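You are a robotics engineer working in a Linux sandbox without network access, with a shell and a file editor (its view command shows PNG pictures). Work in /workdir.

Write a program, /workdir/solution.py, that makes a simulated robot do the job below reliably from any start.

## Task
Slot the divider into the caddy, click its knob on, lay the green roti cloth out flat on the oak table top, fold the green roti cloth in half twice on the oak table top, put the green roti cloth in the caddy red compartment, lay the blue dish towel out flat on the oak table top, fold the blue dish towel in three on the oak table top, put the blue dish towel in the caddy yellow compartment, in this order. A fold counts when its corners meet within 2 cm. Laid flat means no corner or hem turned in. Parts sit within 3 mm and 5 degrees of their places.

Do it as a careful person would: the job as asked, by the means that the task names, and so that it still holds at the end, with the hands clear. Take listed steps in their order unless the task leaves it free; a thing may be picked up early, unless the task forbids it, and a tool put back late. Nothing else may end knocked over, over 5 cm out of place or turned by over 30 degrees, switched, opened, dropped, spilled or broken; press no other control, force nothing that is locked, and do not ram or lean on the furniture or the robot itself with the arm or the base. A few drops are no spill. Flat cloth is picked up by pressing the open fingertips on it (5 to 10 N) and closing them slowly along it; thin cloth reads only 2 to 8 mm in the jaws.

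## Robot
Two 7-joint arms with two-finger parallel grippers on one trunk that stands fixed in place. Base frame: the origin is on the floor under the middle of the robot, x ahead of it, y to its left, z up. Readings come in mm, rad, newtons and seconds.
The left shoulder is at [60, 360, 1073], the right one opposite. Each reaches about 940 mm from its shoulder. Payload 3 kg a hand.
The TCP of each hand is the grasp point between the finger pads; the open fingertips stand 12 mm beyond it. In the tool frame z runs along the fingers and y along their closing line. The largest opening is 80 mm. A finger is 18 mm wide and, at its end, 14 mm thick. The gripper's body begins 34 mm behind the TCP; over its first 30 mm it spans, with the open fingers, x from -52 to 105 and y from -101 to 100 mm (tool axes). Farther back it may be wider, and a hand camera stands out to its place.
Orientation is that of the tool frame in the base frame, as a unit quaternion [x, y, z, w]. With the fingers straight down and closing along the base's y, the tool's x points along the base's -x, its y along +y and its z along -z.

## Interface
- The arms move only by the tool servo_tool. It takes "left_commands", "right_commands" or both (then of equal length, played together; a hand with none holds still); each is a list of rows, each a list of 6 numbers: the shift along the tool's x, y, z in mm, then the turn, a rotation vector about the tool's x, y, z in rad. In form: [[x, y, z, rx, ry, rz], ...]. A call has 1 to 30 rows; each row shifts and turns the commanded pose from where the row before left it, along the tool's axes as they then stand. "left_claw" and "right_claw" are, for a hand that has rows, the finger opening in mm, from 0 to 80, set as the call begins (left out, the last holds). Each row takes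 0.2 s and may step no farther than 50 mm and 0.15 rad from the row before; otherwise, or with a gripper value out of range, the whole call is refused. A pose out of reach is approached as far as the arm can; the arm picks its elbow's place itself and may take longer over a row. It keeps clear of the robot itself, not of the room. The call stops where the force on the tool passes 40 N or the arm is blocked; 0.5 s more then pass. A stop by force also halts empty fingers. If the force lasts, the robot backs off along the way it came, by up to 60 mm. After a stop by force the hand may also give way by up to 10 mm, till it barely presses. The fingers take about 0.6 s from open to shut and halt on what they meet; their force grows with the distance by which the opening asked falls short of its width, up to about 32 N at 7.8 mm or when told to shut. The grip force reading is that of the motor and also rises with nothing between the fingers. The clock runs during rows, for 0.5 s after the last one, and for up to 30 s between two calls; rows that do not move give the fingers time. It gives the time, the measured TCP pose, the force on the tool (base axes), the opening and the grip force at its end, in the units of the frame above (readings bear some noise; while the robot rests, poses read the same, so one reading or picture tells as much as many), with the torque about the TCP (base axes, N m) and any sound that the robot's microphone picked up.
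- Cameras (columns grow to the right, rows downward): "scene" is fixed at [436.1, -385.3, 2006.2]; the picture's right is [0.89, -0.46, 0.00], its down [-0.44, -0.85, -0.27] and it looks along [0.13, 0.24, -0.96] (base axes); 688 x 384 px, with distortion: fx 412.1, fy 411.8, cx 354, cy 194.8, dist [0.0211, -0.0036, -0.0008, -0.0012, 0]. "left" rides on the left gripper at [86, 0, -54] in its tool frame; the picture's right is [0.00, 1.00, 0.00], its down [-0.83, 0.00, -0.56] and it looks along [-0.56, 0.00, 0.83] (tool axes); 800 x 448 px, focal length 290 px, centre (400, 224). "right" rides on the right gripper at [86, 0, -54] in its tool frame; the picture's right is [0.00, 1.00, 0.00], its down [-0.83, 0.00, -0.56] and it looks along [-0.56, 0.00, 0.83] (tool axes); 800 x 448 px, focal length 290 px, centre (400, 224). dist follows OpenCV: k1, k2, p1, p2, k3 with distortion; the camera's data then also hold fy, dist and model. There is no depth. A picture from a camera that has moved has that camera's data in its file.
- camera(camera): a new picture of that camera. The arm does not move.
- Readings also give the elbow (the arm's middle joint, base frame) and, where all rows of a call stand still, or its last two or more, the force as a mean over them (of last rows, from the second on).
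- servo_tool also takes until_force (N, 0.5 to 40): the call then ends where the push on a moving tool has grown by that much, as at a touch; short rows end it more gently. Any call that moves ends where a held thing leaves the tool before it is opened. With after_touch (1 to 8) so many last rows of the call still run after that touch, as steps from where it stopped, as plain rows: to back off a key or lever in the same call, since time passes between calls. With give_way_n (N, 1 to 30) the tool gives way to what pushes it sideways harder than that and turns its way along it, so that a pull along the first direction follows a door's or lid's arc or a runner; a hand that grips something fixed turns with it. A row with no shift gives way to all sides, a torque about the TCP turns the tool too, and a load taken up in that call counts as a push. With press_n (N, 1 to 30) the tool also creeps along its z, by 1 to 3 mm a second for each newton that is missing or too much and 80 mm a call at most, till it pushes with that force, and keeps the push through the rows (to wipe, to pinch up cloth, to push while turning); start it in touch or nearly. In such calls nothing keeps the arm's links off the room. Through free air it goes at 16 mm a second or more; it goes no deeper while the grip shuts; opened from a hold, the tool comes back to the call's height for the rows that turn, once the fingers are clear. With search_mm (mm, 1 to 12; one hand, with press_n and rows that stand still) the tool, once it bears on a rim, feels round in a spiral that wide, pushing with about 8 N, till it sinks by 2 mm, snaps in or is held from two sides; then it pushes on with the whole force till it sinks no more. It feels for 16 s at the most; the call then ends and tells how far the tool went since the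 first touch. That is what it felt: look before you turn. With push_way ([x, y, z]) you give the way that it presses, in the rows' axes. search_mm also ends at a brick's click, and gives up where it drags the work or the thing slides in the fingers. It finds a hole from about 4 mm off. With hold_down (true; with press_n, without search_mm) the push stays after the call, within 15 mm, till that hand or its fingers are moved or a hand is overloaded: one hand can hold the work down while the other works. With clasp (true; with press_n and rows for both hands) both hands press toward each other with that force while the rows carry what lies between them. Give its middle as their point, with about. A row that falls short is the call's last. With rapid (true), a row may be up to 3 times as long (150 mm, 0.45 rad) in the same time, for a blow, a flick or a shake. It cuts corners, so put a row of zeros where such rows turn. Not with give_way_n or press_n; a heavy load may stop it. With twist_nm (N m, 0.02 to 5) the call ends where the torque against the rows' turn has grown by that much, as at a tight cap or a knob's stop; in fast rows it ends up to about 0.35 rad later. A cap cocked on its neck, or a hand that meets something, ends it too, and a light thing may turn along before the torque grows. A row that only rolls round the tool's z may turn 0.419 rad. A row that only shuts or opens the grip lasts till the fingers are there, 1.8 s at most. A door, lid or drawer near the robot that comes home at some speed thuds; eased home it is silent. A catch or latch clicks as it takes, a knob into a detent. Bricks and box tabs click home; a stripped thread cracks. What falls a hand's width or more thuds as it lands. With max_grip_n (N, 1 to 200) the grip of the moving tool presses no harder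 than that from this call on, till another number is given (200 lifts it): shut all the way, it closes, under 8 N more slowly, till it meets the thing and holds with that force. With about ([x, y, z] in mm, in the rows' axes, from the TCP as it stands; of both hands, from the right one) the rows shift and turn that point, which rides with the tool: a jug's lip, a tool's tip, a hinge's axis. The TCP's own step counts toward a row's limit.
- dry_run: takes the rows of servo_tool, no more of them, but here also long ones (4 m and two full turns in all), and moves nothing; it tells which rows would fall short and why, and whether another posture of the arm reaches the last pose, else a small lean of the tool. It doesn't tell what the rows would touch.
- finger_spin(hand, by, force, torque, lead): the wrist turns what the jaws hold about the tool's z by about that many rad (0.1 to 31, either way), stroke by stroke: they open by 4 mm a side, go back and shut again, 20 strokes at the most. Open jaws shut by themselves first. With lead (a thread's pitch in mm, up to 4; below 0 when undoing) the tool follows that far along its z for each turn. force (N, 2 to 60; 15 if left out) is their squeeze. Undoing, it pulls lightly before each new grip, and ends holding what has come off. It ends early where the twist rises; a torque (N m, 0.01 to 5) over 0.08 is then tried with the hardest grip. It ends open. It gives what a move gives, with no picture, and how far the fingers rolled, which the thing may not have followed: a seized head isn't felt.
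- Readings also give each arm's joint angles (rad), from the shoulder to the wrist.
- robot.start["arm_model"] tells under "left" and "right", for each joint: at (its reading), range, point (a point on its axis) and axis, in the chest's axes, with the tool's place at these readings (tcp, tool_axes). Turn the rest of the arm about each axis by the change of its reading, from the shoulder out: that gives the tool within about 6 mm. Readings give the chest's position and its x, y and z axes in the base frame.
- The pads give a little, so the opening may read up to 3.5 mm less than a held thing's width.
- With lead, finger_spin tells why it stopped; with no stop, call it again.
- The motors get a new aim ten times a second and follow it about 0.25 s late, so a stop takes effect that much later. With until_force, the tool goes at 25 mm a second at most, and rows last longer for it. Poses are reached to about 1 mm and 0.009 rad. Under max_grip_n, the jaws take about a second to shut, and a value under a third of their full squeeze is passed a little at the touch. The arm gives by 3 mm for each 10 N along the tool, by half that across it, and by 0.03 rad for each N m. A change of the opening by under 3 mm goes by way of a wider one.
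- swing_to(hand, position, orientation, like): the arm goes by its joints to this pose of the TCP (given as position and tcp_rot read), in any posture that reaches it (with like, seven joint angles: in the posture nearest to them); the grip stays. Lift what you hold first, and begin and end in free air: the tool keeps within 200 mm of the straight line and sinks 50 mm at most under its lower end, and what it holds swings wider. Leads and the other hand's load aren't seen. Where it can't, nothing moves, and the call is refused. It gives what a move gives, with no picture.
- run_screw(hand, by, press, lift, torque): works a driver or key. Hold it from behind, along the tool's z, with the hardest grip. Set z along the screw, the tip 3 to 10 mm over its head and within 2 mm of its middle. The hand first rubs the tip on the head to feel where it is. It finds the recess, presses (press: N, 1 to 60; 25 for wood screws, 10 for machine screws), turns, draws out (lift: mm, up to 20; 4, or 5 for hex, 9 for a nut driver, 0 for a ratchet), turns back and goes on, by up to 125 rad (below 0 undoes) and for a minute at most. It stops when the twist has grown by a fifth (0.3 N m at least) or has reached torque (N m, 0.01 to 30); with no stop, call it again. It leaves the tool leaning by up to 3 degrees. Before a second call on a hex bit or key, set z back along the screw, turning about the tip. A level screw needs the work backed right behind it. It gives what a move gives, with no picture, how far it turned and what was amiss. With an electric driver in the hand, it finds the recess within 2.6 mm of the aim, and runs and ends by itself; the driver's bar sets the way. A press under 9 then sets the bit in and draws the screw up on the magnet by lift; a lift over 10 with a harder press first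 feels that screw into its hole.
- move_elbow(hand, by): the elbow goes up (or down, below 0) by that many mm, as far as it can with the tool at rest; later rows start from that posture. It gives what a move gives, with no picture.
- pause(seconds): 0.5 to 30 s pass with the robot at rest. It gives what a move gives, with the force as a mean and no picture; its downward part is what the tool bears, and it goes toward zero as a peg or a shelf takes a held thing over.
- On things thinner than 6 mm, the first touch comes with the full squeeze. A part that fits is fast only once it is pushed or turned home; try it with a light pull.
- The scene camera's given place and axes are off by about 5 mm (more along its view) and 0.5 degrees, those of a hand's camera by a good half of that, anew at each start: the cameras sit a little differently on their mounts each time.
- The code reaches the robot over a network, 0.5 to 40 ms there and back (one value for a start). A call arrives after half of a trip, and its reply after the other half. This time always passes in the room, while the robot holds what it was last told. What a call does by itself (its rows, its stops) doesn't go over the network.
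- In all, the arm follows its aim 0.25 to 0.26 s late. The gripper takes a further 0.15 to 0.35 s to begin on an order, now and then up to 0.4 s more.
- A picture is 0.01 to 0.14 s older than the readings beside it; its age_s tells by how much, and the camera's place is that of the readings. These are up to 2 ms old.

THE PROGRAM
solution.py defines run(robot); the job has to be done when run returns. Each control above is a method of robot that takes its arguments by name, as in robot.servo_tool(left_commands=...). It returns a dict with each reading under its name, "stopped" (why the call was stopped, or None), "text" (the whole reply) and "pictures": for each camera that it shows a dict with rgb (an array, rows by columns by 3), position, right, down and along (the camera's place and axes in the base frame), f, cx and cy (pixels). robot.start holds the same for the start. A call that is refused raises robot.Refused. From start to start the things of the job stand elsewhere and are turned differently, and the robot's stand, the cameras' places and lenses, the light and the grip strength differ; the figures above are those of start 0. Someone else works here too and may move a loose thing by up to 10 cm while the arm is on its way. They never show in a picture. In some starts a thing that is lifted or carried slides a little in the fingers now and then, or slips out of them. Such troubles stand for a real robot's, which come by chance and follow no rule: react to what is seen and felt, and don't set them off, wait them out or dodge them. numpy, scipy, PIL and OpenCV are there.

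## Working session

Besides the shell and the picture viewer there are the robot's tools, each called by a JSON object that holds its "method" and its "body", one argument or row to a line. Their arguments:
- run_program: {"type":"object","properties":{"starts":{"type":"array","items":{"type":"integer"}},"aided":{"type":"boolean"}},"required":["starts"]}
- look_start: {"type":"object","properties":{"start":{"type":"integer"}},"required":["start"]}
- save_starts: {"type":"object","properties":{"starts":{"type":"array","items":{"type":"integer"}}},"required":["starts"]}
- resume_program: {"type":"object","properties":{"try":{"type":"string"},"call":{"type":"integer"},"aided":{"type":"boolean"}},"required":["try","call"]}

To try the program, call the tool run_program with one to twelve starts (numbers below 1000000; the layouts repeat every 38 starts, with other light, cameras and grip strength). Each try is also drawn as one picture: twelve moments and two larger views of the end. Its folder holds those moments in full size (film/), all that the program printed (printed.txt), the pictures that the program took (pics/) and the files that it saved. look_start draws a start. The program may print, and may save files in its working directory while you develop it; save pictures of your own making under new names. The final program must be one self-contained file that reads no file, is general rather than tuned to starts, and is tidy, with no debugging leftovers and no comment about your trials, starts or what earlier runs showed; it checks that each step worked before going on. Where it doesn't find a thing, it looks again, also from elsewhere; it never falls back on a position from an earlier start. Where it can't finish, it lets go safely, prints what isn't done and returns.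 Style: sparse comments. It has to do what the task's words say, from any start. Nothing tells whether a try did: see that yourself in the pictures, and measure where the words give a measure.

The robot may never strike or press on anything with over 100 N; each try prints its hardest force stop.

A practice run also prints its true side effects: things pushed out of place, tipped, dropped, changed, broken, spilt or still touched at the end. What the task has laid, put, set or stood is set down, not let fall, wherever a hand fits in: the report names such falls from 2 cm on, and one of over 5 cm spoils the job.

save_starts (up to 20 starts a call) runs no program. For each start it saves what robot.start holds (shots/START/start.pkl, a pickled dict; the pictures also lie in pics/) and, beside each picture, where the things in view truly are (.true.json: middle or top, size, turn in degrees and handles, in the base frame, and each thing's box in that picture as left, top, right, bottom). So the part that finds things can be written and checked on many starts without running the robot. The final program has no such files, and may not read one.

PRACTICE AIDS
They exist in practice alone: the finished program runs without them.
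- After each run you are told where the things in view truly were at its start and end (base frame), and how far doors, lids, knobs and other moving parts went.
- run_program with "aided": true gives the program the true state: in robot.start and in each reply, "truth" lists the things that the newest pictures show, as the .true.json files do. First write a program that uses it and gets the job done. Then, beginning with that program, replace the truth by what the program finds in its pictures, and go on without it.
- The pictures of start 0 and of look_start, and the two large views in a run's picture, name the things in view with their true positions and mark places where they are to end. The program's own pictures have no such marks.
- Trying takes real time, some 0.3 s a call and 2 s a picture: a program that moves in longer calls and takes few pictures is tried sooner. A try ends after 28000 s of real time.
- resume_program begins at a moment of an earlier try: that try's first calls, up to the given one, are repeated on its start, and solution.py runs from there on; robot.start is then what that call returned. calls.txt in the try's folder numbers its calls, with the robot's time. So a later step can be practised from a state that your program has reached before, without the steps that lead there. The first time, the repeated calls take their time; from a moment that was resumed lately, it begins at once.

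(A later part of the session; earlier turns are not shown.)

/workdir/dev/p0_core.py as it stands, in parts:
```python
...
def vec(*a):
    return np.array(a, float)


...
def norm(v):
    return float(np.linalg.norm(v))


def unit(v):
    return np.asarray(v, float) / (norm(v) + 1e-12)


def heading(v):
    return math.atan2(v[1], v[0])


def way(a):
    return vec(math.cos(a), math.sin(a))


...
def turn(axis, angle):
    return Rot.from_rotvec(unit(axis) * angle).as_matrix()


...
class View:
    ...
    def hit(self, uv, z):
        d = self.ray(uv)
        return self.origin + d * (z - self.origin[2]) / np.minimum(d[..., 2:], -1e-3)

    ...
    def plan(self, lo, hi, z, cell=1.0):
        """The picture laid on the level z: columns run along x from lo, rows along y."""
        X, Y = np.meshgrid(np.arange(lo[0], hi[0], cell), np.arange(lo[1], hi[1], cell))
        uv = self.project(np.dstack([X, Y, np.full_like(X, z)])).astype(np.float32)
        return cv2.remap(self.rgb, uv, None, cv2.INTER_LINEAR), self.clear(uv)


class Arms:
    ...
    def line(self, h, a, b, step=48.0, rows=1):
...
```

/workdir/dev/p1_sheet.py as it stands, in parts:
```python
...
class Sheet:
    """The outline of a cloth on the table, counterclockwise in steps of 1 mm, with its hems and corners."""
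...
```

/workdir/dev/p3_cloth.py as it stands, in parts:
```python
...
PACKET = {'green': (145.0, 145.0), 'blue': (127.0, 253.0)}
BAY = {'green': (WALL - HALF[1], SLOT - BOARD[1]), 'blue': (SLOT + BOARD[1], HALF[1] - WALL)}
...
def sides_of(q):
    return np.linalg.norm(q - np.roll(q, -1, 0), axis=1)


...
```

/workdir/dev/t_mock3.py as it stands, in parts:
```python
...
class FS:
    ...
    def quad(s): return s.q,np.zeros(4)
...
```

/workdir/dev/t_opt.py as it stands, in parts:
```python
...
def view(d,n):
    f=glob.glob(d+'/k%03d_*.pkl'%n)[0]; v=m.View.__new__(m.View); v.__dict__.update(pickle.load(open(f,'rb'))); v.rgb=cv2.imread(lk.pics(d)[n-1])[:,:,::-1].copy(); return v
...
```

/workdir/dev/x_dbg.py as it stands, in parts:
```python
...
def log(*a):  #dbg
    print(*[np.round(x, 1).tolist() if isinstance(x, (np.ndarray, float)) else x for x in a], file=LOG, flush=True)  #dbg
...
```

View /workdir/view/a.png

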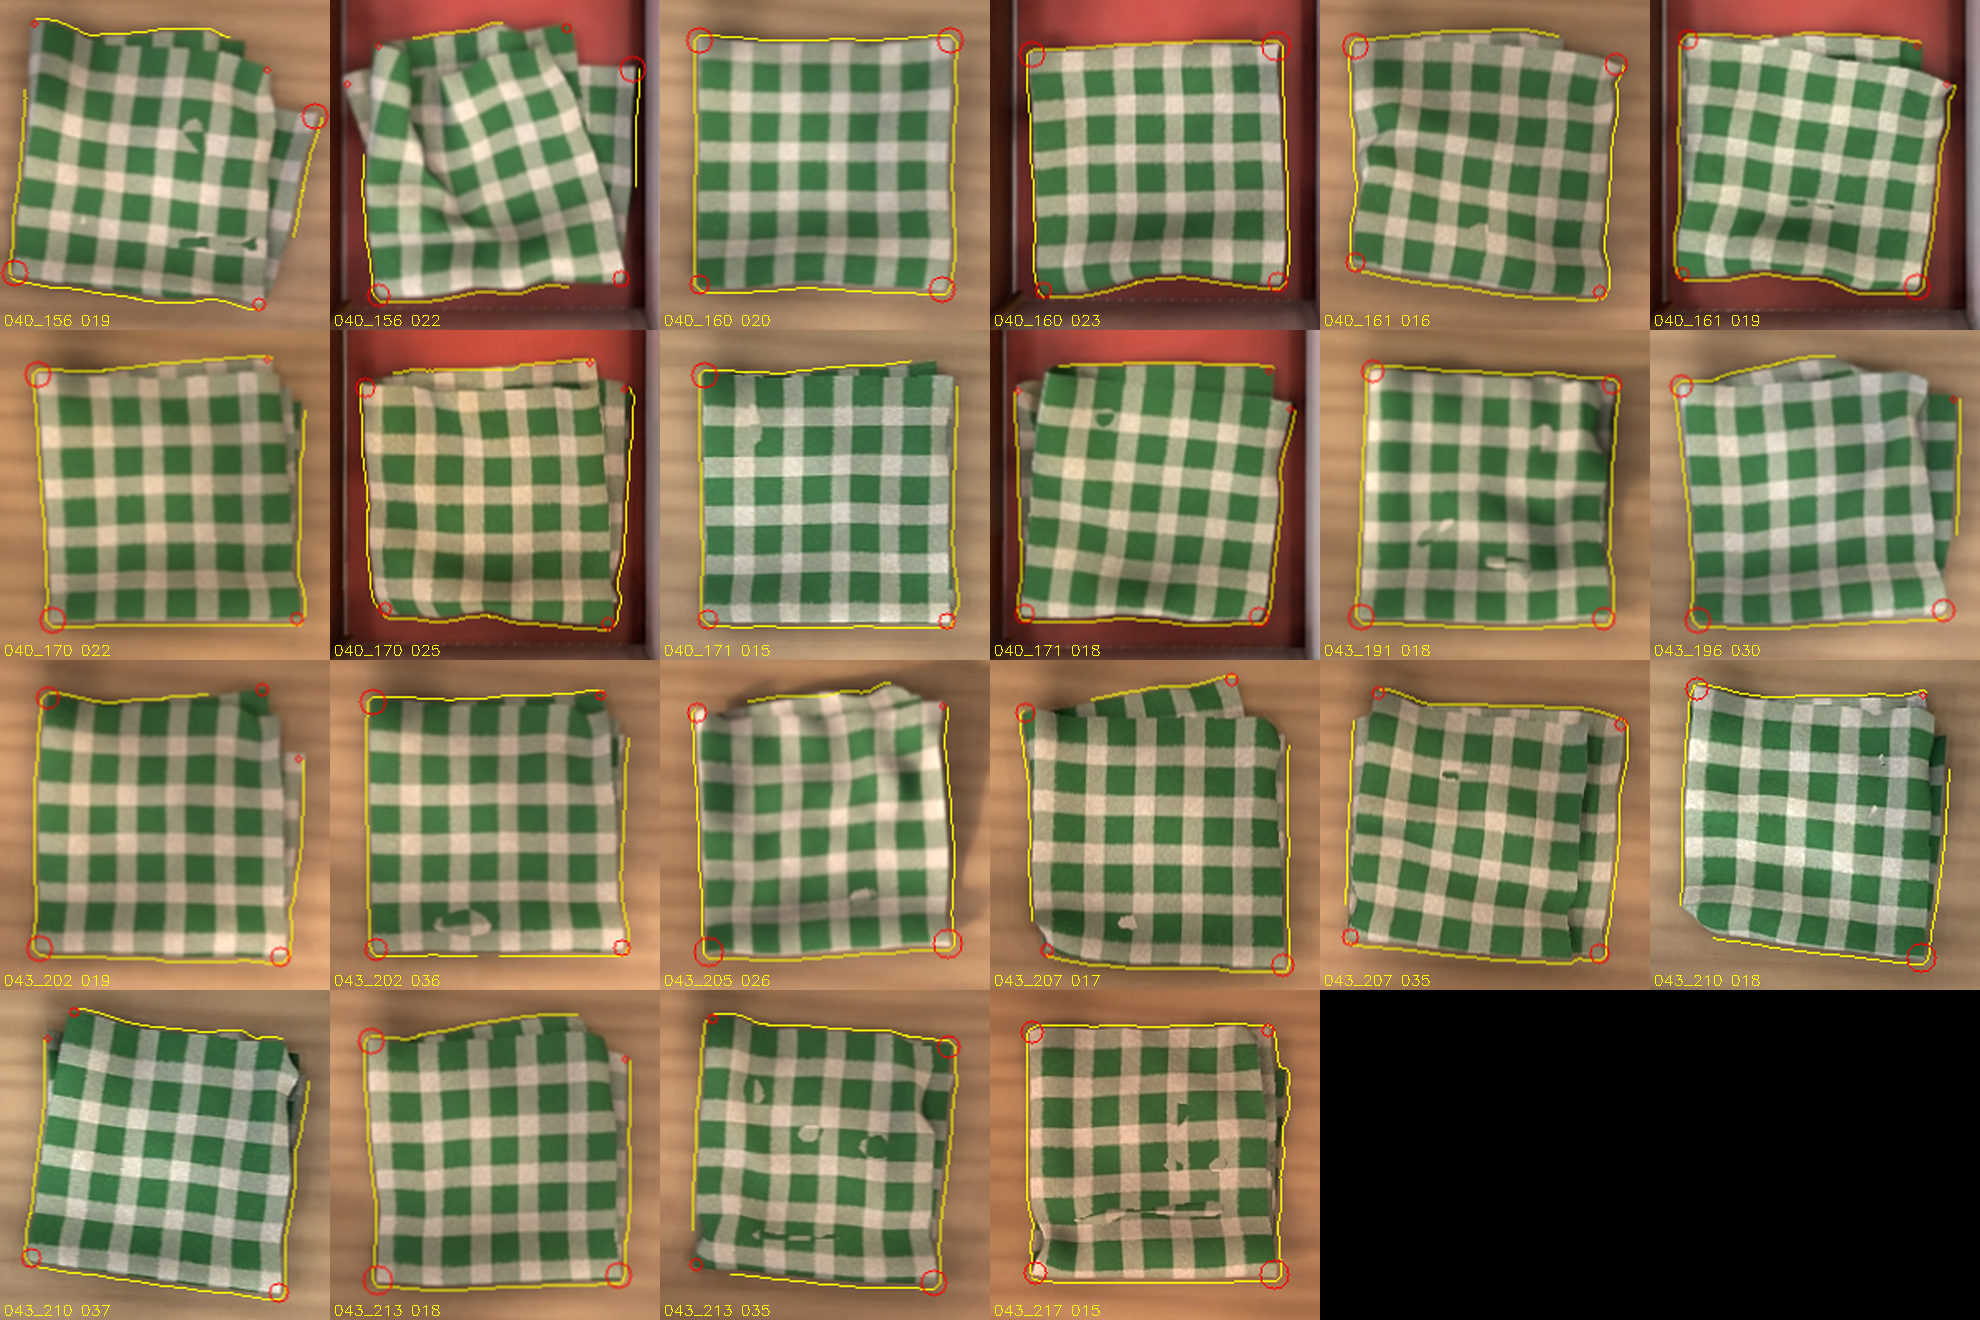

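```bash
cd /workdir; python dev/gv.py a 280 'seed|shut|p0[12]._hang' 044_start30{1,3,4,6,7,8}
```

```text
(no output)
```

View /workdir/view/a.png

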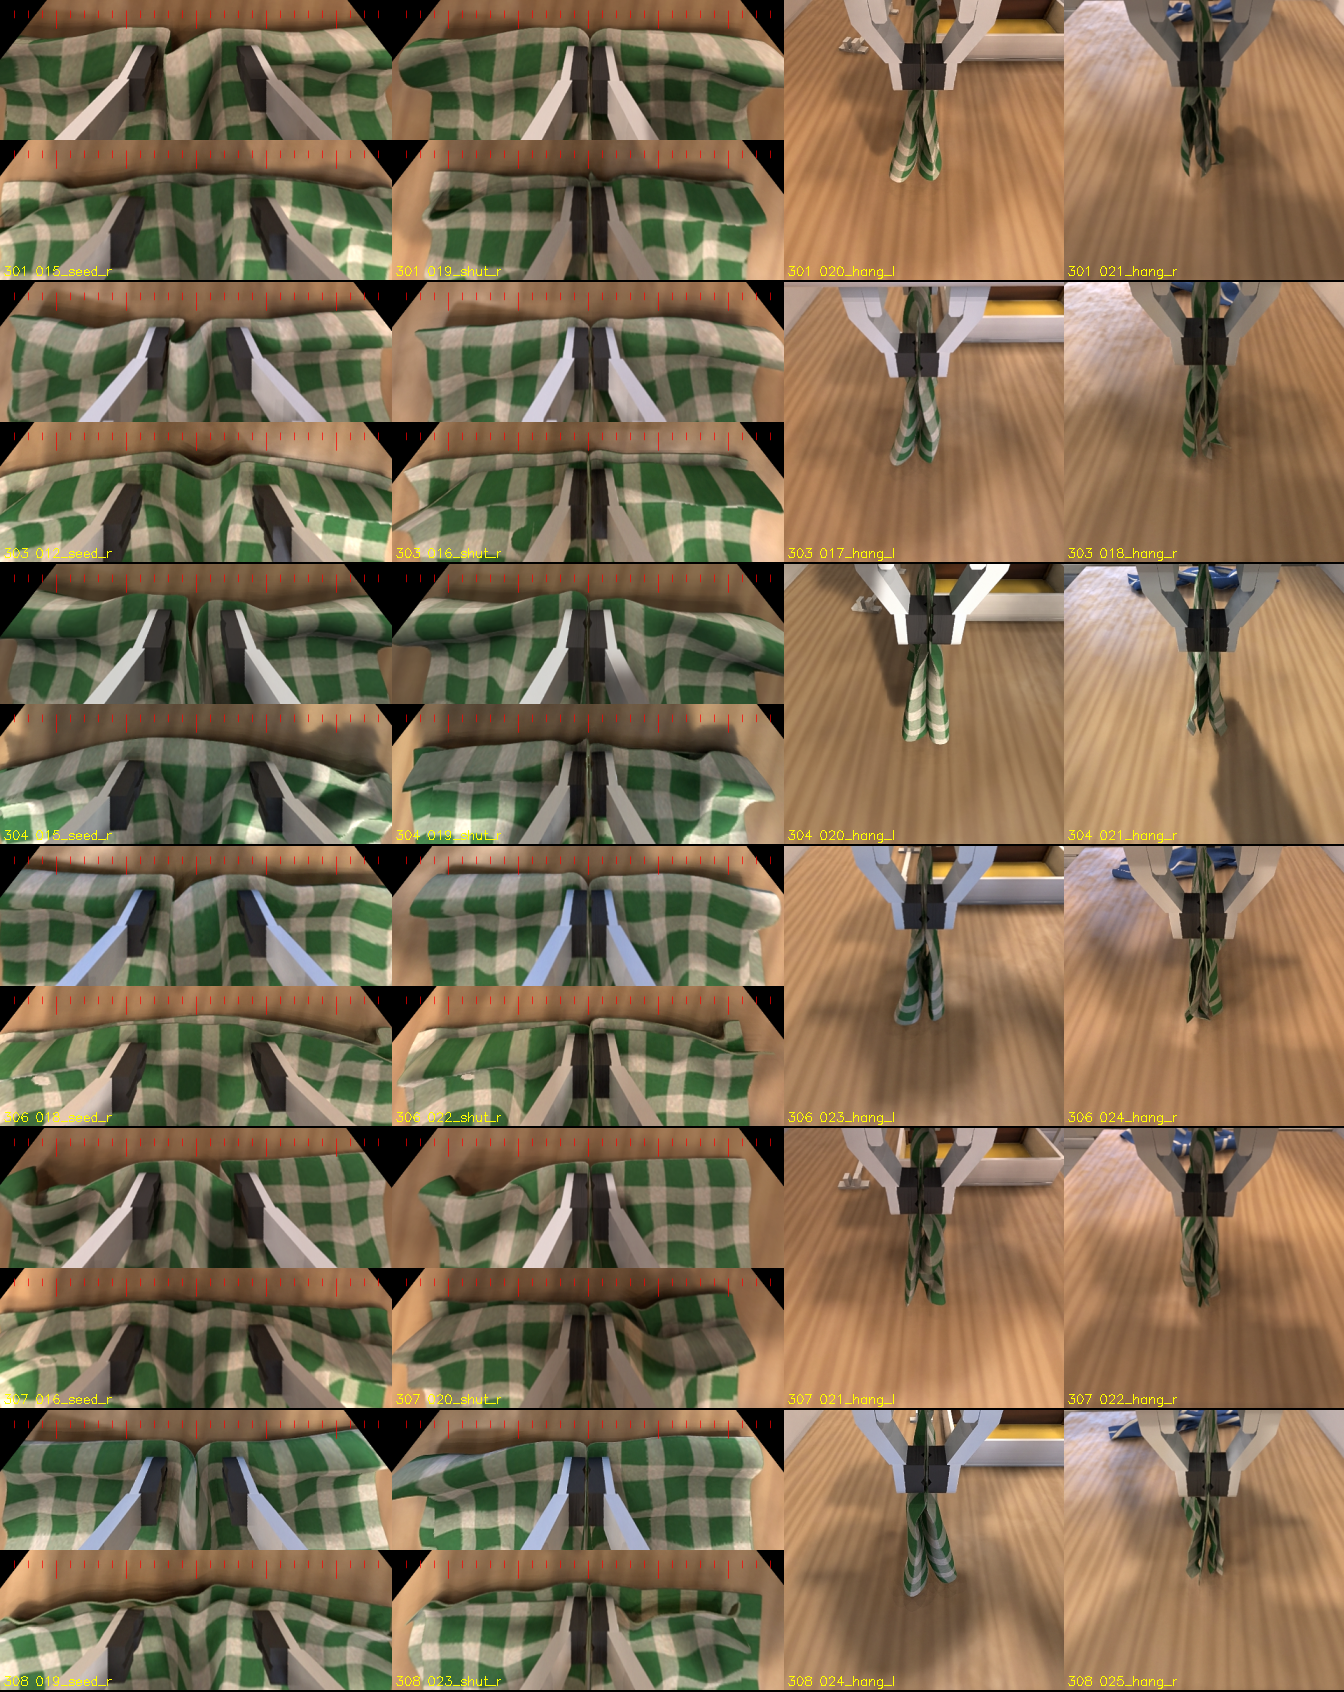

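```bash
cd /workdir
cat > dev/t_b3.py <<'E'
import sys,glob,cv2,numpy as np,re
# towel packets, straightened, 2.2 px/mm
ims=[]
for r in sys.argv[1:]:
  for d in sorted(glob.glob(f'/workdir/runs/{r}*')):
    for f in sorted(glob.glob(d+'/s[0-9]*_fold.png')):
        im=cv2.imread(f)
        m=((im[...,0]==0)&(im[...,1]==255)&(im[...,2]==255))|((im[...,0]==0)&(im[...,1]==0)&(im[...,2]==255))
        ys,xs=np.nonzero(m)
        if not len(xs): continue
        c,sz,an=cv2.minAreaRect(np.c_[xs,ys].astype(np.float32))
        z=cv2.getRectSubPix(im,(60,60),c).reshape(-1,3).astype(int)
        if max(sz)>330 or ((z[:,0]>z[:,1]+15)&(z[:,0]>z[:,2]+30)).mean()<0.1: continue
        if sz[0]<sz[1]: an-=90
        an=(an+60)%180-60
        M=cv2.getRotationMatrix2D(c,an,2.2); M[:,2]+=np.array([330,185])-np.array(c)
        im=cv2.warpAffine(im,M,(660,370),flags=cv2.INTER_CUBIC)
        cv2.putText(im,d.split('start')[1]+' '+f.split('/')[-1][1:4],(3,365),0,0.5,(0,255,255),1); ims.append(im)
while len(ims)%3: ims.append(ims[0]*0)
cv2.imwrite('/workdir/view/a.png',np.vstack([np.hstack(ims[i:i+3]) for i in range(0,len(ims),3)]))
E
python dev/t_b3.py 044_ 040_
```

```text
(no output)
```

View /workdir/view/a.png

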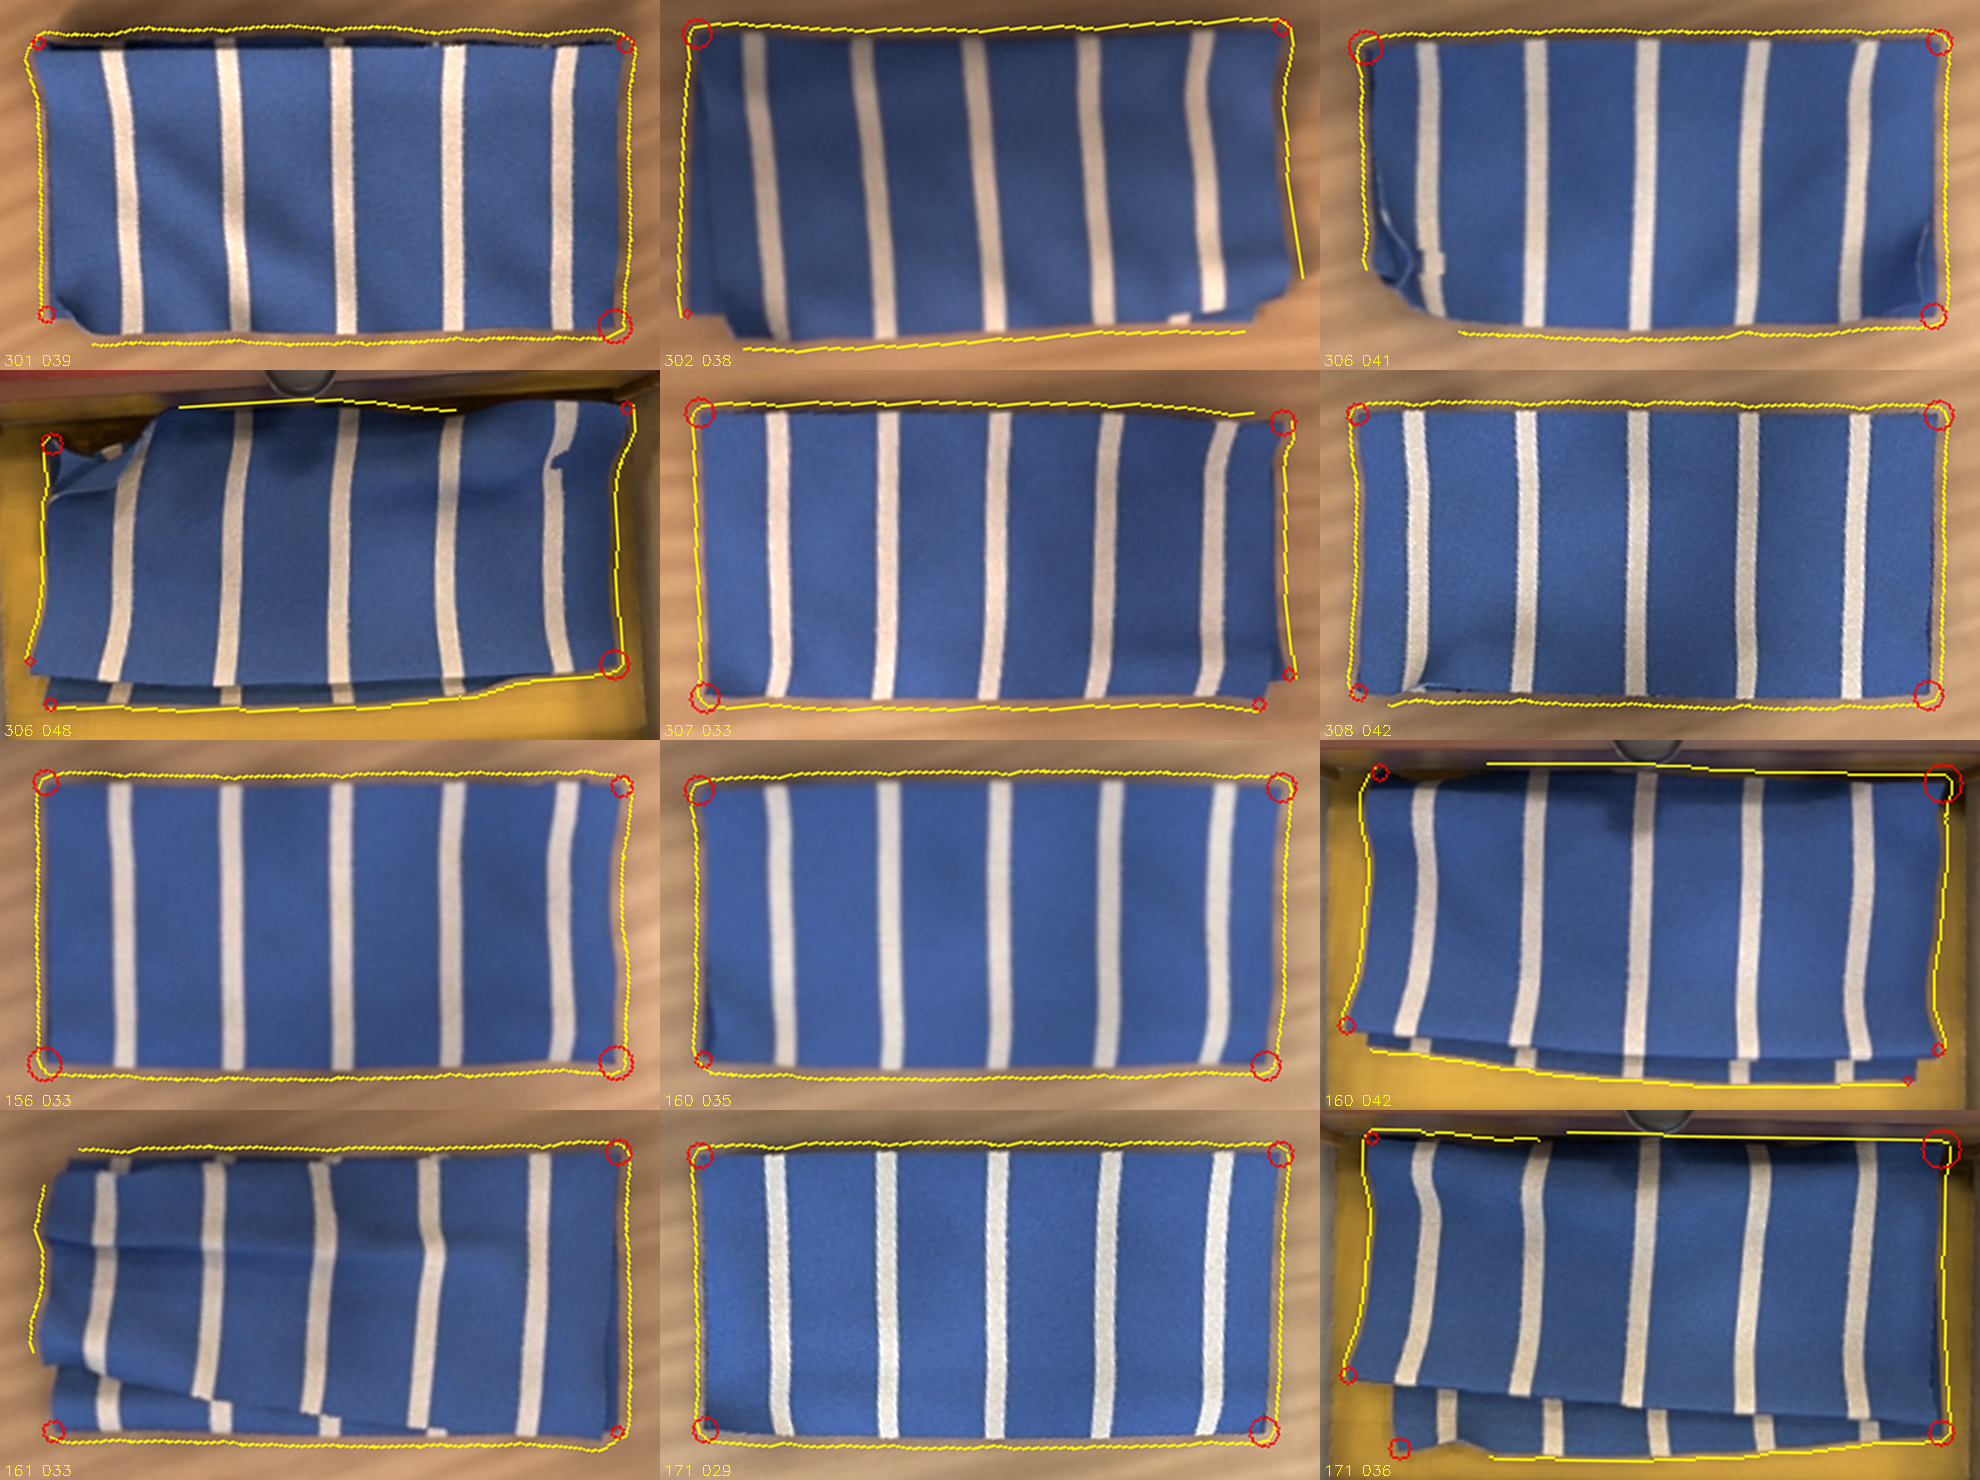

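```bash
cd /workdir; for s in 303 304 305 307; do echo == $s; grep -n -B2 -E '^ended.*(force|left the tool|blocked|reach)' runs/044_start$s/log.txt | grep -v "has grown" | grep -B2 -E 'ended' | grep -vE "^--" | grep -B2 -E "ended.*(40|left the tool|blocked|reach)" | cut -c1-420 | tail -14; done; grep -h '^ended' runs/044_*/log.txt | sed -E "s/^ended t [0-9.]+ //; s/\('l'.*//; s/[0-9.]+/N/g" | sort | uniq -c | sort -rn | cut -c1-260 | head
```

```text
== 303
217-widths 40 [2.5, 1.9]
218:ended t 629.9 ['stops so far: 2, the hardest at 40 N', "stopped in row 2 (left hand): the force on the tool changed by as much as was asked; the commanded pose now lies on the row's line, as far along as the tool got"] ('l', [576.4, 322.2, 1130.8], [-0.1, -2.6, -0.7], 1.9, array([ 0.223, -0.119, -0.155,  2.047,  0.017,  1.229, -1.904])) ('r', [493.2, 131.4, 1132.9], [2.3, 2.7, 0.1], 2.5, array([ 0.487,  0.318,  0
230-pinch t 663.3 ['stops so far: 2, the hardest at 40 N'] ('l', [808.5, 226.0, 744.1], [1.1, 0.0, 7.6], 1.6, array([ 0.208,  1.152, -0.056,  1.094,  0.103,  0.902, -1.925])) ('r', [727.5, 46.0, 744.0], [-1.7, 0.8, 7.4], 2.2, array([ 0.478,  1.22 ,  0.11 ,  0.979, -0.101,  0.902, -0.442]))
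231-widths 40 [2.2, 1.6]
232:ended t 667.5 ['stops so far: 2, the hardest at 40 N', "stopped in row 2 (left hand): the force on the tool changed by as much as was asked; the commanded pose now lies on the row's line, as far along as the tool got"] ('l', [682.3, 268.6, 1133.7], [-0.8, -1.0, -0.4], 1.6, array([ 0.222,  0.223, -0.093,  1.616,  0.04 ,  1.309, -1.85 ])) ('r', [603.9, 79.4, 1132.9], [0.1, 1.8, 0.0], 2.2, array([ 0.508,  0.459,  0.
243-pinch t 697.5 ['stops so far: 2, the hardest at 40 N'] ('l', [459.8, 349.0, 744.3], [-0.5, -2.6, 8.2], 1.8, array([ 0.175,  0.422, -0.056,  2.604,  0.625,  0.166, -2.529])) ('r', [372.3, 174.1, 744.5], [0.4, 1.8, 8.5], 2.1, array([ 0.675,  0.785,  0.344,  1.915, -0.532,  0.471,  0.283]))
244-widths 40 [1.8, 2.1]
245:ended t 701.9 ['stops so far: 2, the hardest at 40 N', "stopped in row 1 (left hand): the force on the tool changed by as much as was asked; the commanded pose now lies on the row's line, as far along as the tool got"] ('l', [685.9, 268.9, 1138.7], [-1.6, -2.4, 0.0], 1.7, array([ 0.349,  0.244, -0.248,  1.581,  0.106,  1.339, -1.89 ])) ('r', [607.0, 88.1, 1135.3], [1.2, 2.8, -0.7], 2.1, array([ 0.353,  0.541,  0.
253-look 80 left
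254-survey blue 99530 [389.5, 257.4, 384.6, 255.0] [8.1, 10.8, 3.6, 3.1] [(31, 238), (269, 386), (699, 204), (903, 368)] [(269, 0.44), (655, 0.37), (903, 0.49)]
255:ended t 729.3 ['stops so far: 2, the hardest at 40 N', "stopped in row 2 (left hand): the force on the tool changed by as much as was asked; the commanded pose now lies on the row's line, as far along as the tool got"] ('l', [492.7, 364.3, 744.7], [0.6, 0.0, 0.2], 40.2, array([ 0.23 ,  0.469, -0.122,  2.524,  0.756,  0.147, -1.571])) ('r', [401.6, 187.6, 745.3], [0.4, 0.8, -0.2], 40.3, array([ 0.513,  0.885,  0.4
257-pinch t 736.6 ['stops so far: 2, the hardest at 40 N'] ('l', [492.7, 362.6, 744.3], [-1.2, -3.9, 7.6], 3.6, array([ 0.23 ,  0.471, -0.119,  2.522,  0.752,  0.147, -1.567])) ('r', [402.8, 189.7, 744.3], [0.3, 1.8, 8.0], 1.8, array([ 0.52 ,  0.89 ,  0.496,  1.796, -0.723,  0.55 ,  0.236]))
258-widths 40 [1.8, 3.6]
259:ended t 739.8 ['stops so far: 2, the hardest at 40 N', 'stopped in row 14 (left hand): the held thing left the tool; the commanded pose is now the measured one'] ('l', [499.0, 350.4, 896.5], [-0.3, -1.9, 0.6], 0.0, array([ 0.321,  0.009, -0.309,  2.583,  0.103,  0.574, -2.126])) ('r', [405.5, 175.2, 895.9], [-1.3, -0.6, 1.9], 1.8, array([ 0.379,  0.56 ,  0.656,  1.93 , -0.499,  0.719,  0.215]))
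== 304
228-look 60 left
229-survey blue 47620 [347.1, 219.9, 442.7, 84.7] [26.1, 34.3, 19.7, 22.4] [(67, 83), (150, 81), (685, 368)] [(150, 0.72), (231, 0.12), (685, 0.01)]
230:ended t 685.7 ["stopped in row 2 (left hand): the force on the tool changed by as much as was asked; the commanded pose now lies on the row's line, as far along as the tool got"] ('l', [404.3, 93.6, 745.1], [0.6, -1.3, 2.9], 47.5, array([ 0.752,  0.492, -0.218,  2.567, -0.771, -0.106,  0.934])) ('r', [658.6, -47.2, 746.4], [-0.1, -1.1, 1.6], 47.6, array([ 0.159,  0.958,  0.358,  1.52 , -0.232,  0.836, -2.185]))
--
239-survey blue 65790 [396.3, 257.9, 396.3, 257.9] [99.0, 99.0, 99.0, 99.0] [(0, 213), (266, 311), (992, 138)] [(0, 0.8), (627, 0.0)]
240-rock [6.0, -0.0]
241:ended t 718.5 ['stops so far: 1, the hardest at 40 N', 'stopped in row 1 (left hand): the force on the tool passed its limit at 40 N (the readings are from after the stop); the commanded pose is now the measured one'] ('l', [481.9, 326.7, 742.4], [1.5, 1.5, 1.0], 10.4, array([ 0.016,  0.449,  0.033,  2.583, -0.148,  0.112, -0.791])) ('r', [477.3, -420.8, 963.8], [0.1, 0.6, -0.4], 41.8, array([-1.730e-01, -2.090e-
249-survey blue 52723 [184.1, 448.6, 184.1, 448.6] [99.0, 99.0, 99.0, 99.0] [(361, 177), (928, 127), (1055, 88)] [(139, 0.0), (361, 0.01), (564, 0.0), (1055, 0.76)]
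250-rock [6.9, -0.0] [6.5, 0.0]
251:ended t 743.8 ['stops so far: 2, the hardest at 40 N', 'stopped in row 1 (left hand): the force on the tool passed its limit at 40 N (the readings are from after the stop); the commanded pose is now the measured one'] ('l', [467.1, 329.8, 744.4], [2.1, 0.1, 1.9], 18.6, array([-0.129,  0.435,  0.131,  2.635, -0.22 ,  0.065, -1.094])) ('r', [533.7, 194.2, 745.4], [-0.1, -0.4, 1.4], 2.2, array([ 0.592,  1.065,  0.35
252:ended t 744.4 ['stops so far: 3, the hardest at 40 N', 'stopped in row 1 (left hand): the force on the tool passed its limit at 40 N (the readings are from after the stop); the commanded pose is now the measured one'] ('l', [466.3, 329.7, 742.6], [-2.1, 0.8, 5.4], 18.2, array([-0.131,  0.44 ,  0.133,  2.634, -0.218,  0.063, -1.094])) ('r', [533.4, 194.3, 745.3], [-0.6, -0.8, 1.6], 2.2, array([ 0.592,  1.063,  0.3
262-pinch t 780.3 ['stops so far: 3, the hardest at 40 N'] ('l', [416.9, -1.4, 744.7], [0.7, 0.9, 4.6], 2.1, array([ 0.709,  0.56 ,  0.005,  2.335, -0.73 ,  0.141,  1.271])) ('r', [708.9, -36.6, 744.7], [-0.8, 2.0, 8.4], 2.3, array([ 0.271,  1.131,  0.272,  1.14 , -0.206,  1.054, -2.604]))
263-widths 39 [2.1, 2.3]
264:ended t 785.5 ['stops so far: 3, the hardest at 40 N', "stopped in row 2 (left hand): the force on the tool changed by as much as was asked; the commanded pose now lies on the row's line, as far along as the tool got"] ('l', [660.2, 292.4, 1007.4], [-0.2, -3.3, 0.0], 2.2, array([ 0.014,  0.232,  0.105,  1.937, -0.035,  0.977, -1.522])) ('r', [636.2, -8.0, 1005.4], [0.1, 2.3, -0.6], 2.3, array([ 0.473,  0.45 ,  0.
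== 305
243-widths 40 [3.6, 2.5]
244:ended t 681.9 ['stops so far: 1, the hardest at 40 N', "stopped in row 2 (left hand): the force on the tool changed by as much as was asked; the commanded pose now lies on the row's line, as far along as the tool got"] ('l', [663.7, 261.5, 1006.9], [0.0, -1.7, -0.1], 2.0, array([ 0.62 ,  0.281, -0.492,  1.909,  0.157,  0.986, -1.604])) ('r', [634.3, -16.7, 1003.6], [0.6, 2.4, 0.0], 2.5, array([ 0.499,  0.431,  0.
251-pinch t 708.9 ['stops so far: 1, the hardest at 40 N'] ('l', [468.1, -15.1, 745.1], [1.9, 0.9, 7.4], 2.1, array([ 1.194,  0.674, -0.363,  2.206,  0.36 ,  0.215,  0.632])) ('r', [664.0, -33.9, 745.4], [-2.3, 1.2, 7.3], 1.7, array([ 0.295,  0.984,  0.234,  1.417, -0.159,  0.915, -2.594]))
252-widths 39 [2.1, 1.7]
253:ended t 714.8 ['stops so far: 1, the hardest at 40 N', "stopped in row 2 (left hand): the force on the tool changed by as much as was asked; the commanded pose now lies on the row's line, as far along as the tool got"] ('l', [682.5, 211.4, 1136.0], [-0.4, -2.0, -0.9], 2.6, array([ 0.773,  0.3  , -0.627,  1.571,  0.176,  1.325, -1.737])) ('r', [629.7, 21.9, 1135.4], [0.4, 1.5, 0.0], 2.0, array([ 0.538,  0.429,  0.
264-pinch t 743.7 ['stops so far: 1, the hardest at 40 N'] ('l', [778.4, 176.9, 748.3], [0.8, 0.5, 9.3], 4.6, array([ 0.45 ,  1.082, -0.279,  1.26 ,  0.328,  0.836, -1.663])) ('r', [723.3, -19.7, 743.7], [-2.0, 0.2, 7.8], 13.0, array([ 0.38 ,  1.094,  0.134,  1.215, -0.161,  0.848, -0.696]))
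265-widths 40 [13.0, 4.6]
266:ended t 749.0 ['stops so far: 1, the hardest at 40 N', "stopped in row 2 (left hand): the force on the tool changed by as much as was asked; the commanded pose now lies on the row's line, as far along as the tool got"] ('l', [571.2, 248.7, 1133.0], [-1.2, -1.4, 0.1], 2.3, array([ 0.611, -0.124, -0.377,  2.042, -0.054,  1.211, -1.607])) ('r', [512.7, 51.1, 1135.1], [1.0, 2.4, 0.4], 12.6, array([ 0.464,  0.169,  0.
275-pinch t 780.2 ['stops so far: 1, the hardest at 40 N'] ('l', [495.6, 294.9, 743.6], [-1.4, -1.1, 10.6], 2.7, array([ 0.363,  0.475, -0.134,  2.52 ,  0.405,  0.154, -2.   ])) ('r', [425.6, 105.3, 744.1], [0.1, -0.6, 7.2], 2.0, array([ 0.719,  0.705,  0.169,  2.   , -0.257,  0.457, -0.143]))
276-widths 40 [2.7, 2.0]
277:ended t 785.4 ['stops so far: 1, the hardest at 40 N', "stopped in row 2 (left hand): the force on the tool changed by as much as was asked; the commanded pose now lies on the row's line, as far along as the tool got"] ('l', [685.8, 216.7, 1135.2], [0.8, -2.0, -0.5], 2.6, array([ 0.565,  0.279, -0.394,  1.557,  0.106,  1.325, -1.703])) ('r', [624.5, 15.6, 1134.9], [0.2, 1.4, 0.6], 2.0, array([ 0.419,  0.405,  0.2
284-survey blue 100066 [386.7, 260.2, 384.1, 257.0] [6.0, 11.5, 6.2, 3.3] [(4, 236), (269, 370), (639, 244), (906, 373)] [(4, 0.64), (269, 0.15), (639, 0.53)]
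285-rock [6.0, 0.0]
286:ended t 815.8 ['stops so far: 2, the hardest at 40 N', 'stopped in row 1 (left hand): the force on the tool passed its limit at 40 N (the readings are from after the stop); the commanded pose is now the measured one'] ('l', [470.9, 274.7, 744.6], [0.4, -1.4, 0.7], 31.9, array([ 0.517,  0.457, -0.192,  2.566,  0.579,  0.154, -1.227])) ('r', [476.1, -421.1, 961.6], [-0.4, -0.9, -0.1], 42.0, array([-0.208, -0.209,  
== 307
100:ended t 248.3 ["stopped in row 2 (left hand): the force on the tool changed by as much as was asked; the commanded pose now lies on the row's line, as far along as the tool got"] ('l', [540.3, 212.1, 1044.1], [0.5, -2.6, -0.5], 2.0, array([-0.175, -0.119,  0.464,  2.265,  0.061,  0.977, -1.421])) ('r', [519.9, 1.8, 1044.6], [-0.5, 2.1, -0.6], 2.4, array([-0.457,  0.354,  1.227,  1.953, -0.384,  1.096, -0.534]))
--
162-survey blue 45288 [215.4, 290.6, 409.3, 146.2] [55.3, 10.7, 33.1, 19.3] [(337, 146), (666, 72), (738, 208)] [(268, 0.0), (738, 0.21), (946, 0.05)]
163-rock [5.2, 0.0]
164:ended t 459.1 ['stops so far: 1, the hardest at 40 N', 'stopped in row 1 (left hand): the force on the tool passed its limit at 40 N (the readings are from after the stop); the commanded pose is now the measured one'] ('l', [818.0, 394.4, 742.5], [0.0, 1.0, 2.8], 37.0, array([-0.293,  1.196,  0.398,  1.094, -0.466,  0.937, -3.035])) ('r', [480.9, -419.6, 956.6], [-0.1, -0.4, 0.0], 41.8, array([-0.267, -0.188,  0.
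168-look 50 left
169-survey blue 48947 [160.5, 239.1, 236.4, 414.7] [32.1, 59.1, 9.0, 22.5] [(0, 252), (941, 58)] [(0, 0.38), (531, 0.0)]
170:ended t 485.1 ['stops so far: 1, the hardest at 40 N', "stopped in row 2 (left hand): the force on the tool changed by as much as was asked; the commanded pose now lies on the row's line, as far along as the tool got"] ('l', [599.3, 116.8, 746.1], [-0.4, -0.5, 1.7], 40.1, array([-0.106,  0.787,  0.483,  1.97 , -0.351,  0.534, -1.634])) ('r', [466.2, -28.1, 745.9], [0.5, -0.5, -0.4], 39.9, array([ 0.515,  0.585,  
172-pinch t 488.4 ['stops so far: 1, the hardest at 40 N'] ('l', [599.4, 114.9, 745.7], [0.5, 1.0, 8.9], 2.3, array([-0.096,  0.787,  0.476,  1.965, -0.356,  0.534, -1.623])) ('r', [466.8, -27.1, 745.2], [-1.0, 0.9, 6.2], 2.3, array([ 0.52 ,  0.59 ,  0.082,  2.32 , -0.522,  0.075,  0.436]))
173-widths 40 [2.3, 2.3]
174:ended t 492.3 ['stops so far: 1, the hardest at 40 N', "stopped in row 2 (left hand): the force on the tool changed by as much as was asked; the commanded pose now lies on the row's line, as far along as the tool got"] ('l', [540.2, 199.4, 1005.6], [-0.2, -1.1, 0.8], 2.6, array([-0.318, -0.054,  0.635,  2.302,  0.049,  0.881, -1.389])) ('r', [520.3, 2.1, 1006.2], [0.0, 2.7, -0.1], 2.3, array([ 0.072,  0.222,  0.6
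181-pinch t 518.1 ['stops so far: 1, the hardest at 40 N'] ('l', [484.7, -9.8, 744.9], [-0.3, 0.7, 10.0], 2.3, array([ 0.595,  0.641,  0.075,  2.159, -0.625,  0.253,  1.218])) ('r', [687.4, -30.7, 745.0], [-0.6, 2.7, 8.4], 2.5, array([ 0.182,  1.084,  0.394,  1.285, -0.321,  0.983, -2.449]))
182-widths 40 [2.3, 2.5]
183:ended t 524.0 ['stops so far: 1, the hardest at 40 N', "stopped in row 2 (right hand): the force on the tool changed by as much as was asked; the commanded pose now lies on the row's line, as far along as the tool got"] ('l', [684.5, 206.0, 1133.2], [-0.9, -0.6, -1.8], 2.3, array([-0.106,  0.283,  0.405,  1.56 , -0.113,  1.319, -1.414])) ('r', [653.1, 3.2, 1132.6], [0.7, 0.9, -0.5], 2.3, array([ 0.358,  0.478,  0
     61 ["stopped in row N (left hand): the force on the tool changed by as much as was asked; the commanded pose now lies on the row's line, as far along as the tool got"] 
     40 ["stopped in row N (right hand): the force on the tool changed by as much as was asked; the commanded pose now lies on the row's line, as far along as the tool got"] 
     24 ['stops so far: N, the hardest at N N', "stopped in row N (left hand): the force on the tool changed by as much as was asked; the commanded pose now lies on the row's line, as far along as the tool got"] 
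      7 ['stops so far: N, the hardest at N N', 'stopped in row N (left hand): the force on the tool passed its limit at N N (the readings are from after the stop); the commanded pose is now the measured one'] 
      7 ['heard: snap', "stopped in row N (right hand): the force on the tool changed by as much as was asked; the commanded pose now lies on the row's line, as far along as the tool got"] 
      6 ['stops so far: N, the hardest at N N', "stopped in row N (right hand): the force on the tool changed by as much as was asked; the commanded pose now lies on the row's line, as far along as the tool got"] 
      1 ['stops so far: N, the hardest at N N', 'stopped in row N (right hand): the force on the tool passed its limit at N N (the readings are from after the stop); the commanded pose is now the measured one'] 
      1 ['stops so far: N, the hardest at N N', 'stopped in row N (left hand): the held thing left the tool; the commanded pose is now the measured one'] 
      1 ['stopped in row N (left hand): the held thing left the tool; the commanded pose is now the measured one'] 
```

```bash
cd /workdir; cat dev/t_gap.py | head -40; cat dev/t_lib.py | head -30; sed -n 1,40p dev/t_opt.py
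```

```text
exec(open('/workdir/dev/t_opt.py').read().split("if __name__")[0])
ims=[]
for d in sorted(glob.glob('/workdir/runs/039_*')):
  for col in ('green','blue'):
    G=setup(d,col)
    for n in surveys(d,col):
        s=sheet(G,view(d,n),col)
        if s.area<0.9*np.prod(m.SIZE[col]): continue
        q,dents=s.quad()
        if dents.max()>16: continue
        gaps=[np.linalg.norm(s.rim-p,axis=1).min() for p in q]
        for p,g,k in zip(q,gaps,range(4)):
            if g>4.2:
                im,_=view(d,n).plan(p-45,p+45,732,0.6)
                im=np.ascontiguousarray(np.clip(im[:150,:150,::-1]*(200/np.percentile(im,97)),0,255).astype(np.uint8))
                cv2.circle(im,(75,75),2,(0,0,255),-1)
                cv2.putText(im,'%s %d g%.1f d%d'%(d[-3:],n,g,dents.max()),(3,145),0,0.42,(0,255,255),1); ims.append((g,im))
ims=[i for g,i in sorted(ims,key=lambda x:x[0])]
ims+=[ims[0]*0]*(-len(ims)%12)
cv2.imwrite('/workdir/view/a.png',np.vstack([np.hstack(ims[k:k+12]) for k in range(0,len(ims),12)]))
import json,pickle,glob,sys,time
for f in ('p0_core','p1_solid'): exec(open(f'/workdir/dev/{f}.py').read())
np.set_printoptions(precision=2,suppress=True,linewidth=160)
def load(path,width=80,mount=None):
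    j=json.load(open(path[:-4]+'.json')); j['rgb']=cv2.imread(path)[:,:,::-1].copy()
    return View(j,None,width,np.zeros(6) if mount is None else mount)
def overlay(v,items,out=None,sc=1,box=None):
    im=cv2.resize(v.rgb[:,:,::-1],None,fx=sc,fy=sc,interpolation=cv2.INTER_CUBIC)
    for shape,pose in items:
        for a,b,_ in shape.edges(v,pose):
            uv=(v.project(pose[0]+np.array([a,b])@pose[1].T)+0.5)*sc-0.5
            if abs(uv).max()<9000: cv2.line(im,tuple(np.int32(uv[0]*16)),tuple(np.int32(uv[1]*16)),(0,255,0),1,cv2.LINE_AA,4)
    if box is not None:
        c=np.int32(v.project(items[0][1][0])*sc); im=cv2.copyMakeBorder(im,box,box,box,box,0)[c[1]:c[1]+2*box,c[0]:c[0]+2*box]
    if out: cv2.imwrite(out,im)
    return im
def yawd(R): return math.degrees(math.atan2(R[1,0],R[0,0]))
def looks(run):
    """All views of a run, in order, as the program had them."""
    pk=sorted(glob.glob(f'/workdir/runs/{run}/k*.pkl')); pics=sorted(p for p in glob.glob(f'/workdir/runs/{run}/pics/*.png') if '/000_' not in p)
    out=[]
    for k,p in zip(pk,pics):
        v=View.__new__(View); v.__dict__=pickle.load(open(k,'rb')); v.path=p; v.hand=k[:-4].split('_')[-1]; assert v.hand in p
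        v.rgb=cv2.imread(p)[:,:,::-1].copy(); out.append(v)
    return out
exec(open('/workdir/dev/t_mock.py').read().split('for sid in')[0])
import cv2, lk
def view(d,n):
    f=glob.glob(d+'/k%03d_*.pkl'%n)[0]; v=m.View.__new__(m.View); v.__dict__.update(pickle.load(open(f,'rb'))); v.rgb=cv2.imread(lk.pics(d)[n-1])[:,:,::-1].copy(); return v
def surveys(d,col):
    n=0
    for l in open(d+'/log.txt'):
        if l.startswith('look'): n=int(l.split()[1])
        if l.startswith('survey '+col): yield n
def setup(d,col):
    sid=int(d.split('start')[1])%38
    r=M(sid,[]); a=m.Arms(r); b=m.Bench(a); T={t['name']:t for t in r.start['truth']}
    c=np.array(T['linen caddy']['centre']); b.caddy=(m.at(c,m.TOP),np.eye(3)); b.table=c[:2]+[150,328]; b.holder=None
    return (m.Roti if col=="green" else m.Towel)(b)
def sheet(G,v,col):
    xy=v.hit(np.array([400,150]),732)[:2]
    return m.Sheet(v,col,np.maximum(G.table-m.TABLE+10,xy-450),np.minimum(G.table+m.TABLE-10,xy+450),732)
if __name__=='__main__':
  col=sys.argv[1]; ims=[]
  for name in sys.argv[2:]:
    d='/workdir/runs/'+name; G=setup(d,col)
    for n in surveys(d,col):
        s=sheet(G,view(d,n),col)
        if s.area>0.85*np.prod(m.SIZE[col]): continue
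        o=sorted(G.options(s,14),key=lambda o:-o[0])
        im=np.ascontiguousarray(np.clip(s.img[:,:,::-1]*1.2,0,255).astype(np.uint8)); pt=lambda p:tuple(int(x) for x in p-s.lo)
        for k0,mm in s.hems: cv2.polylines(im,[np.int32((s.rim-s.lo-3*s.inward)[(k0+np.arange(mm))%len(s.rim)])],False,(0,255,255),2)
        for c in s.corners: cv2.circle(im,pt(c.point),int(4+12*c.square),(0,0,255),2)
        if o:
            for p,R in o[0][1].values(): cv2.circle(im,pt(p),9,(255,0,255),-1)
        im=cv2.getRectSubPix(cv2.copyMakeBorder(im,300,300,300,300,0),(500,500),tuple(s.middle-s.lo+300))
        im=cv2.resize(np.ascontiguousarray(im.transpose(1,0,2)[::-1,::-1]),(215,215),interpolation=cv2.INTER_AREA)
        cv2.putText(im,'%s %d '%(name[-3:],n)+('%s %d'%(o[0][4],o[0][0]) if o else '-'),(3,210),0,0.45,(0,255,255),1); ims.append(im)
  ims+=[ims[0]*0]*(-len(ims)%9)
  cv2.imwrite('/workdir/view/a.png',np.vstack([np.hstack(ims[k:k+9]) for k in range(0,len(ims),9)]))
```

```bash
cd /workdir; cat > dev/t_pk.py <<'E'
exec(open('/workdir/dev/t_opt.py').read().split("if __name__")[0])
import re
def packets(d,col):
    n=0; cad=None; lines=open(d+'/log.txt').read().split('\n')
    for i,l in enumerate(lines):
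        if l.startswith('caddy ') : x=re.findall(r'-?[0-9.]+',l); cad=(np.array(x[:3],float),m.turn(m.UP,float(x[3])/573)); table=cad[0][:2]+[150,328]
        if l.startswith('look') and cad is not None:
            n=int(l.split()[1]); v=view(d,n); h=v.origin[2]-730
            if v.axes[2,2]>-0.9 or not 250<h<400 or v.width<70: continue
            fence=None; z=732; c=v.hit(np.array([400,200]),732)[:2]
            if lines[i+1].startswith('refit'):
                x=re.findall(r'-?[0-9.]+',lines[i+1]); C=(np.array(x[:3],float)/10,m.turn(m.UP,float(x[3])/573))
                fence=np.array([(C[0]+C[1]@m.vec(x*145,y,0))[:2] for x,y in zip((-1,1,1,-1),np.repeat(m.BAY[col]+m.vec(2,-2),2))]); z=739.5
            try: s=m.Sheet(v,col,np.maximum(table-m.TABLE+10,c-300),np.minimum(table+m.TABLE-10,c+300),z,fence)
            except m.Trouble: continue
            if s.area and 0.85<s.area/np.prod(m.PACKET[col])<1.35 and (fence is not None or c[1]>table[1]-80) and s.quad()[1].max()<45: yield n,v,s,z,fence is not None
col=sys.argv[1]; ims=[]
for r in sys.argv[2:]:
  for d in sorted(glob.glob(f'/workdir/runs/{r}*')):
    for n,v,s,z,inside in packets(d,col):
        q,dents=s.quad(); sp=[]; tips=[]
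        for k in range(4):
            out=m.heading(-m.unit(q[k-1]-q[k])-m.unit(q[k-3]-q[k])); t=[s.rim[np.argmax(s.rim@m.way(out+e))] for e in (-0.42,0.42)]; tips+=t; sp.append(m.norm(t[0]-t[1]))
        g=np.linalg.norm(s.rim[:,None]-q,axis=2).min(0)
        H=np.ptp(s.rim,axis=0).max()/2+14; lo=(s.rim.min(0)+s.rim.max(0))/2-H; S=330 if col=='green' else 495; cell=2*H/S
        im=np.ascontiguousarray(v.plan(lo,lo+2*H+1,z,cell)[0][:S,:S,::-1]); im=np.clip(im*(215/np.percentile(im,97)),0,255).astype(np.uint8)
        for p in tips: cv2.circle(im,tuple(int(x) for x in (p-lo)/cell),2,(255,0,255),-1)
        im=np.ascontiguousarray(im.transpose(1,0,2)[::-1,::-1])
        cv2.line(im,(5,6),(5+int(20/cell),6),(0,255,255),2)
        cv2.putText(im,'%s/%d d%d g%d sp%s %s'%(d.split('start')[1],n,dents.max(),g.max(),','.join('%d'%x for x in sp),' '.join('%d'%x for x in m.sides_of(q))),(2,S-4),0,0.4,(0,255,255),1); ims.append(im)
N=6 if col=='green' else 4
ims+=[ims[0]*0]*(-len(ims)%N)
cv2.imwrite('/workdir/view/a.png',np.vstack([np.hstack(ims[k:k+N]) for k in range(0,len(ims),N)]))
E
time python dev/t_pk.py green 044_ 040_
```

```text
real	0m51.342s
user	0m39.735s
sys	0m3.058s
```

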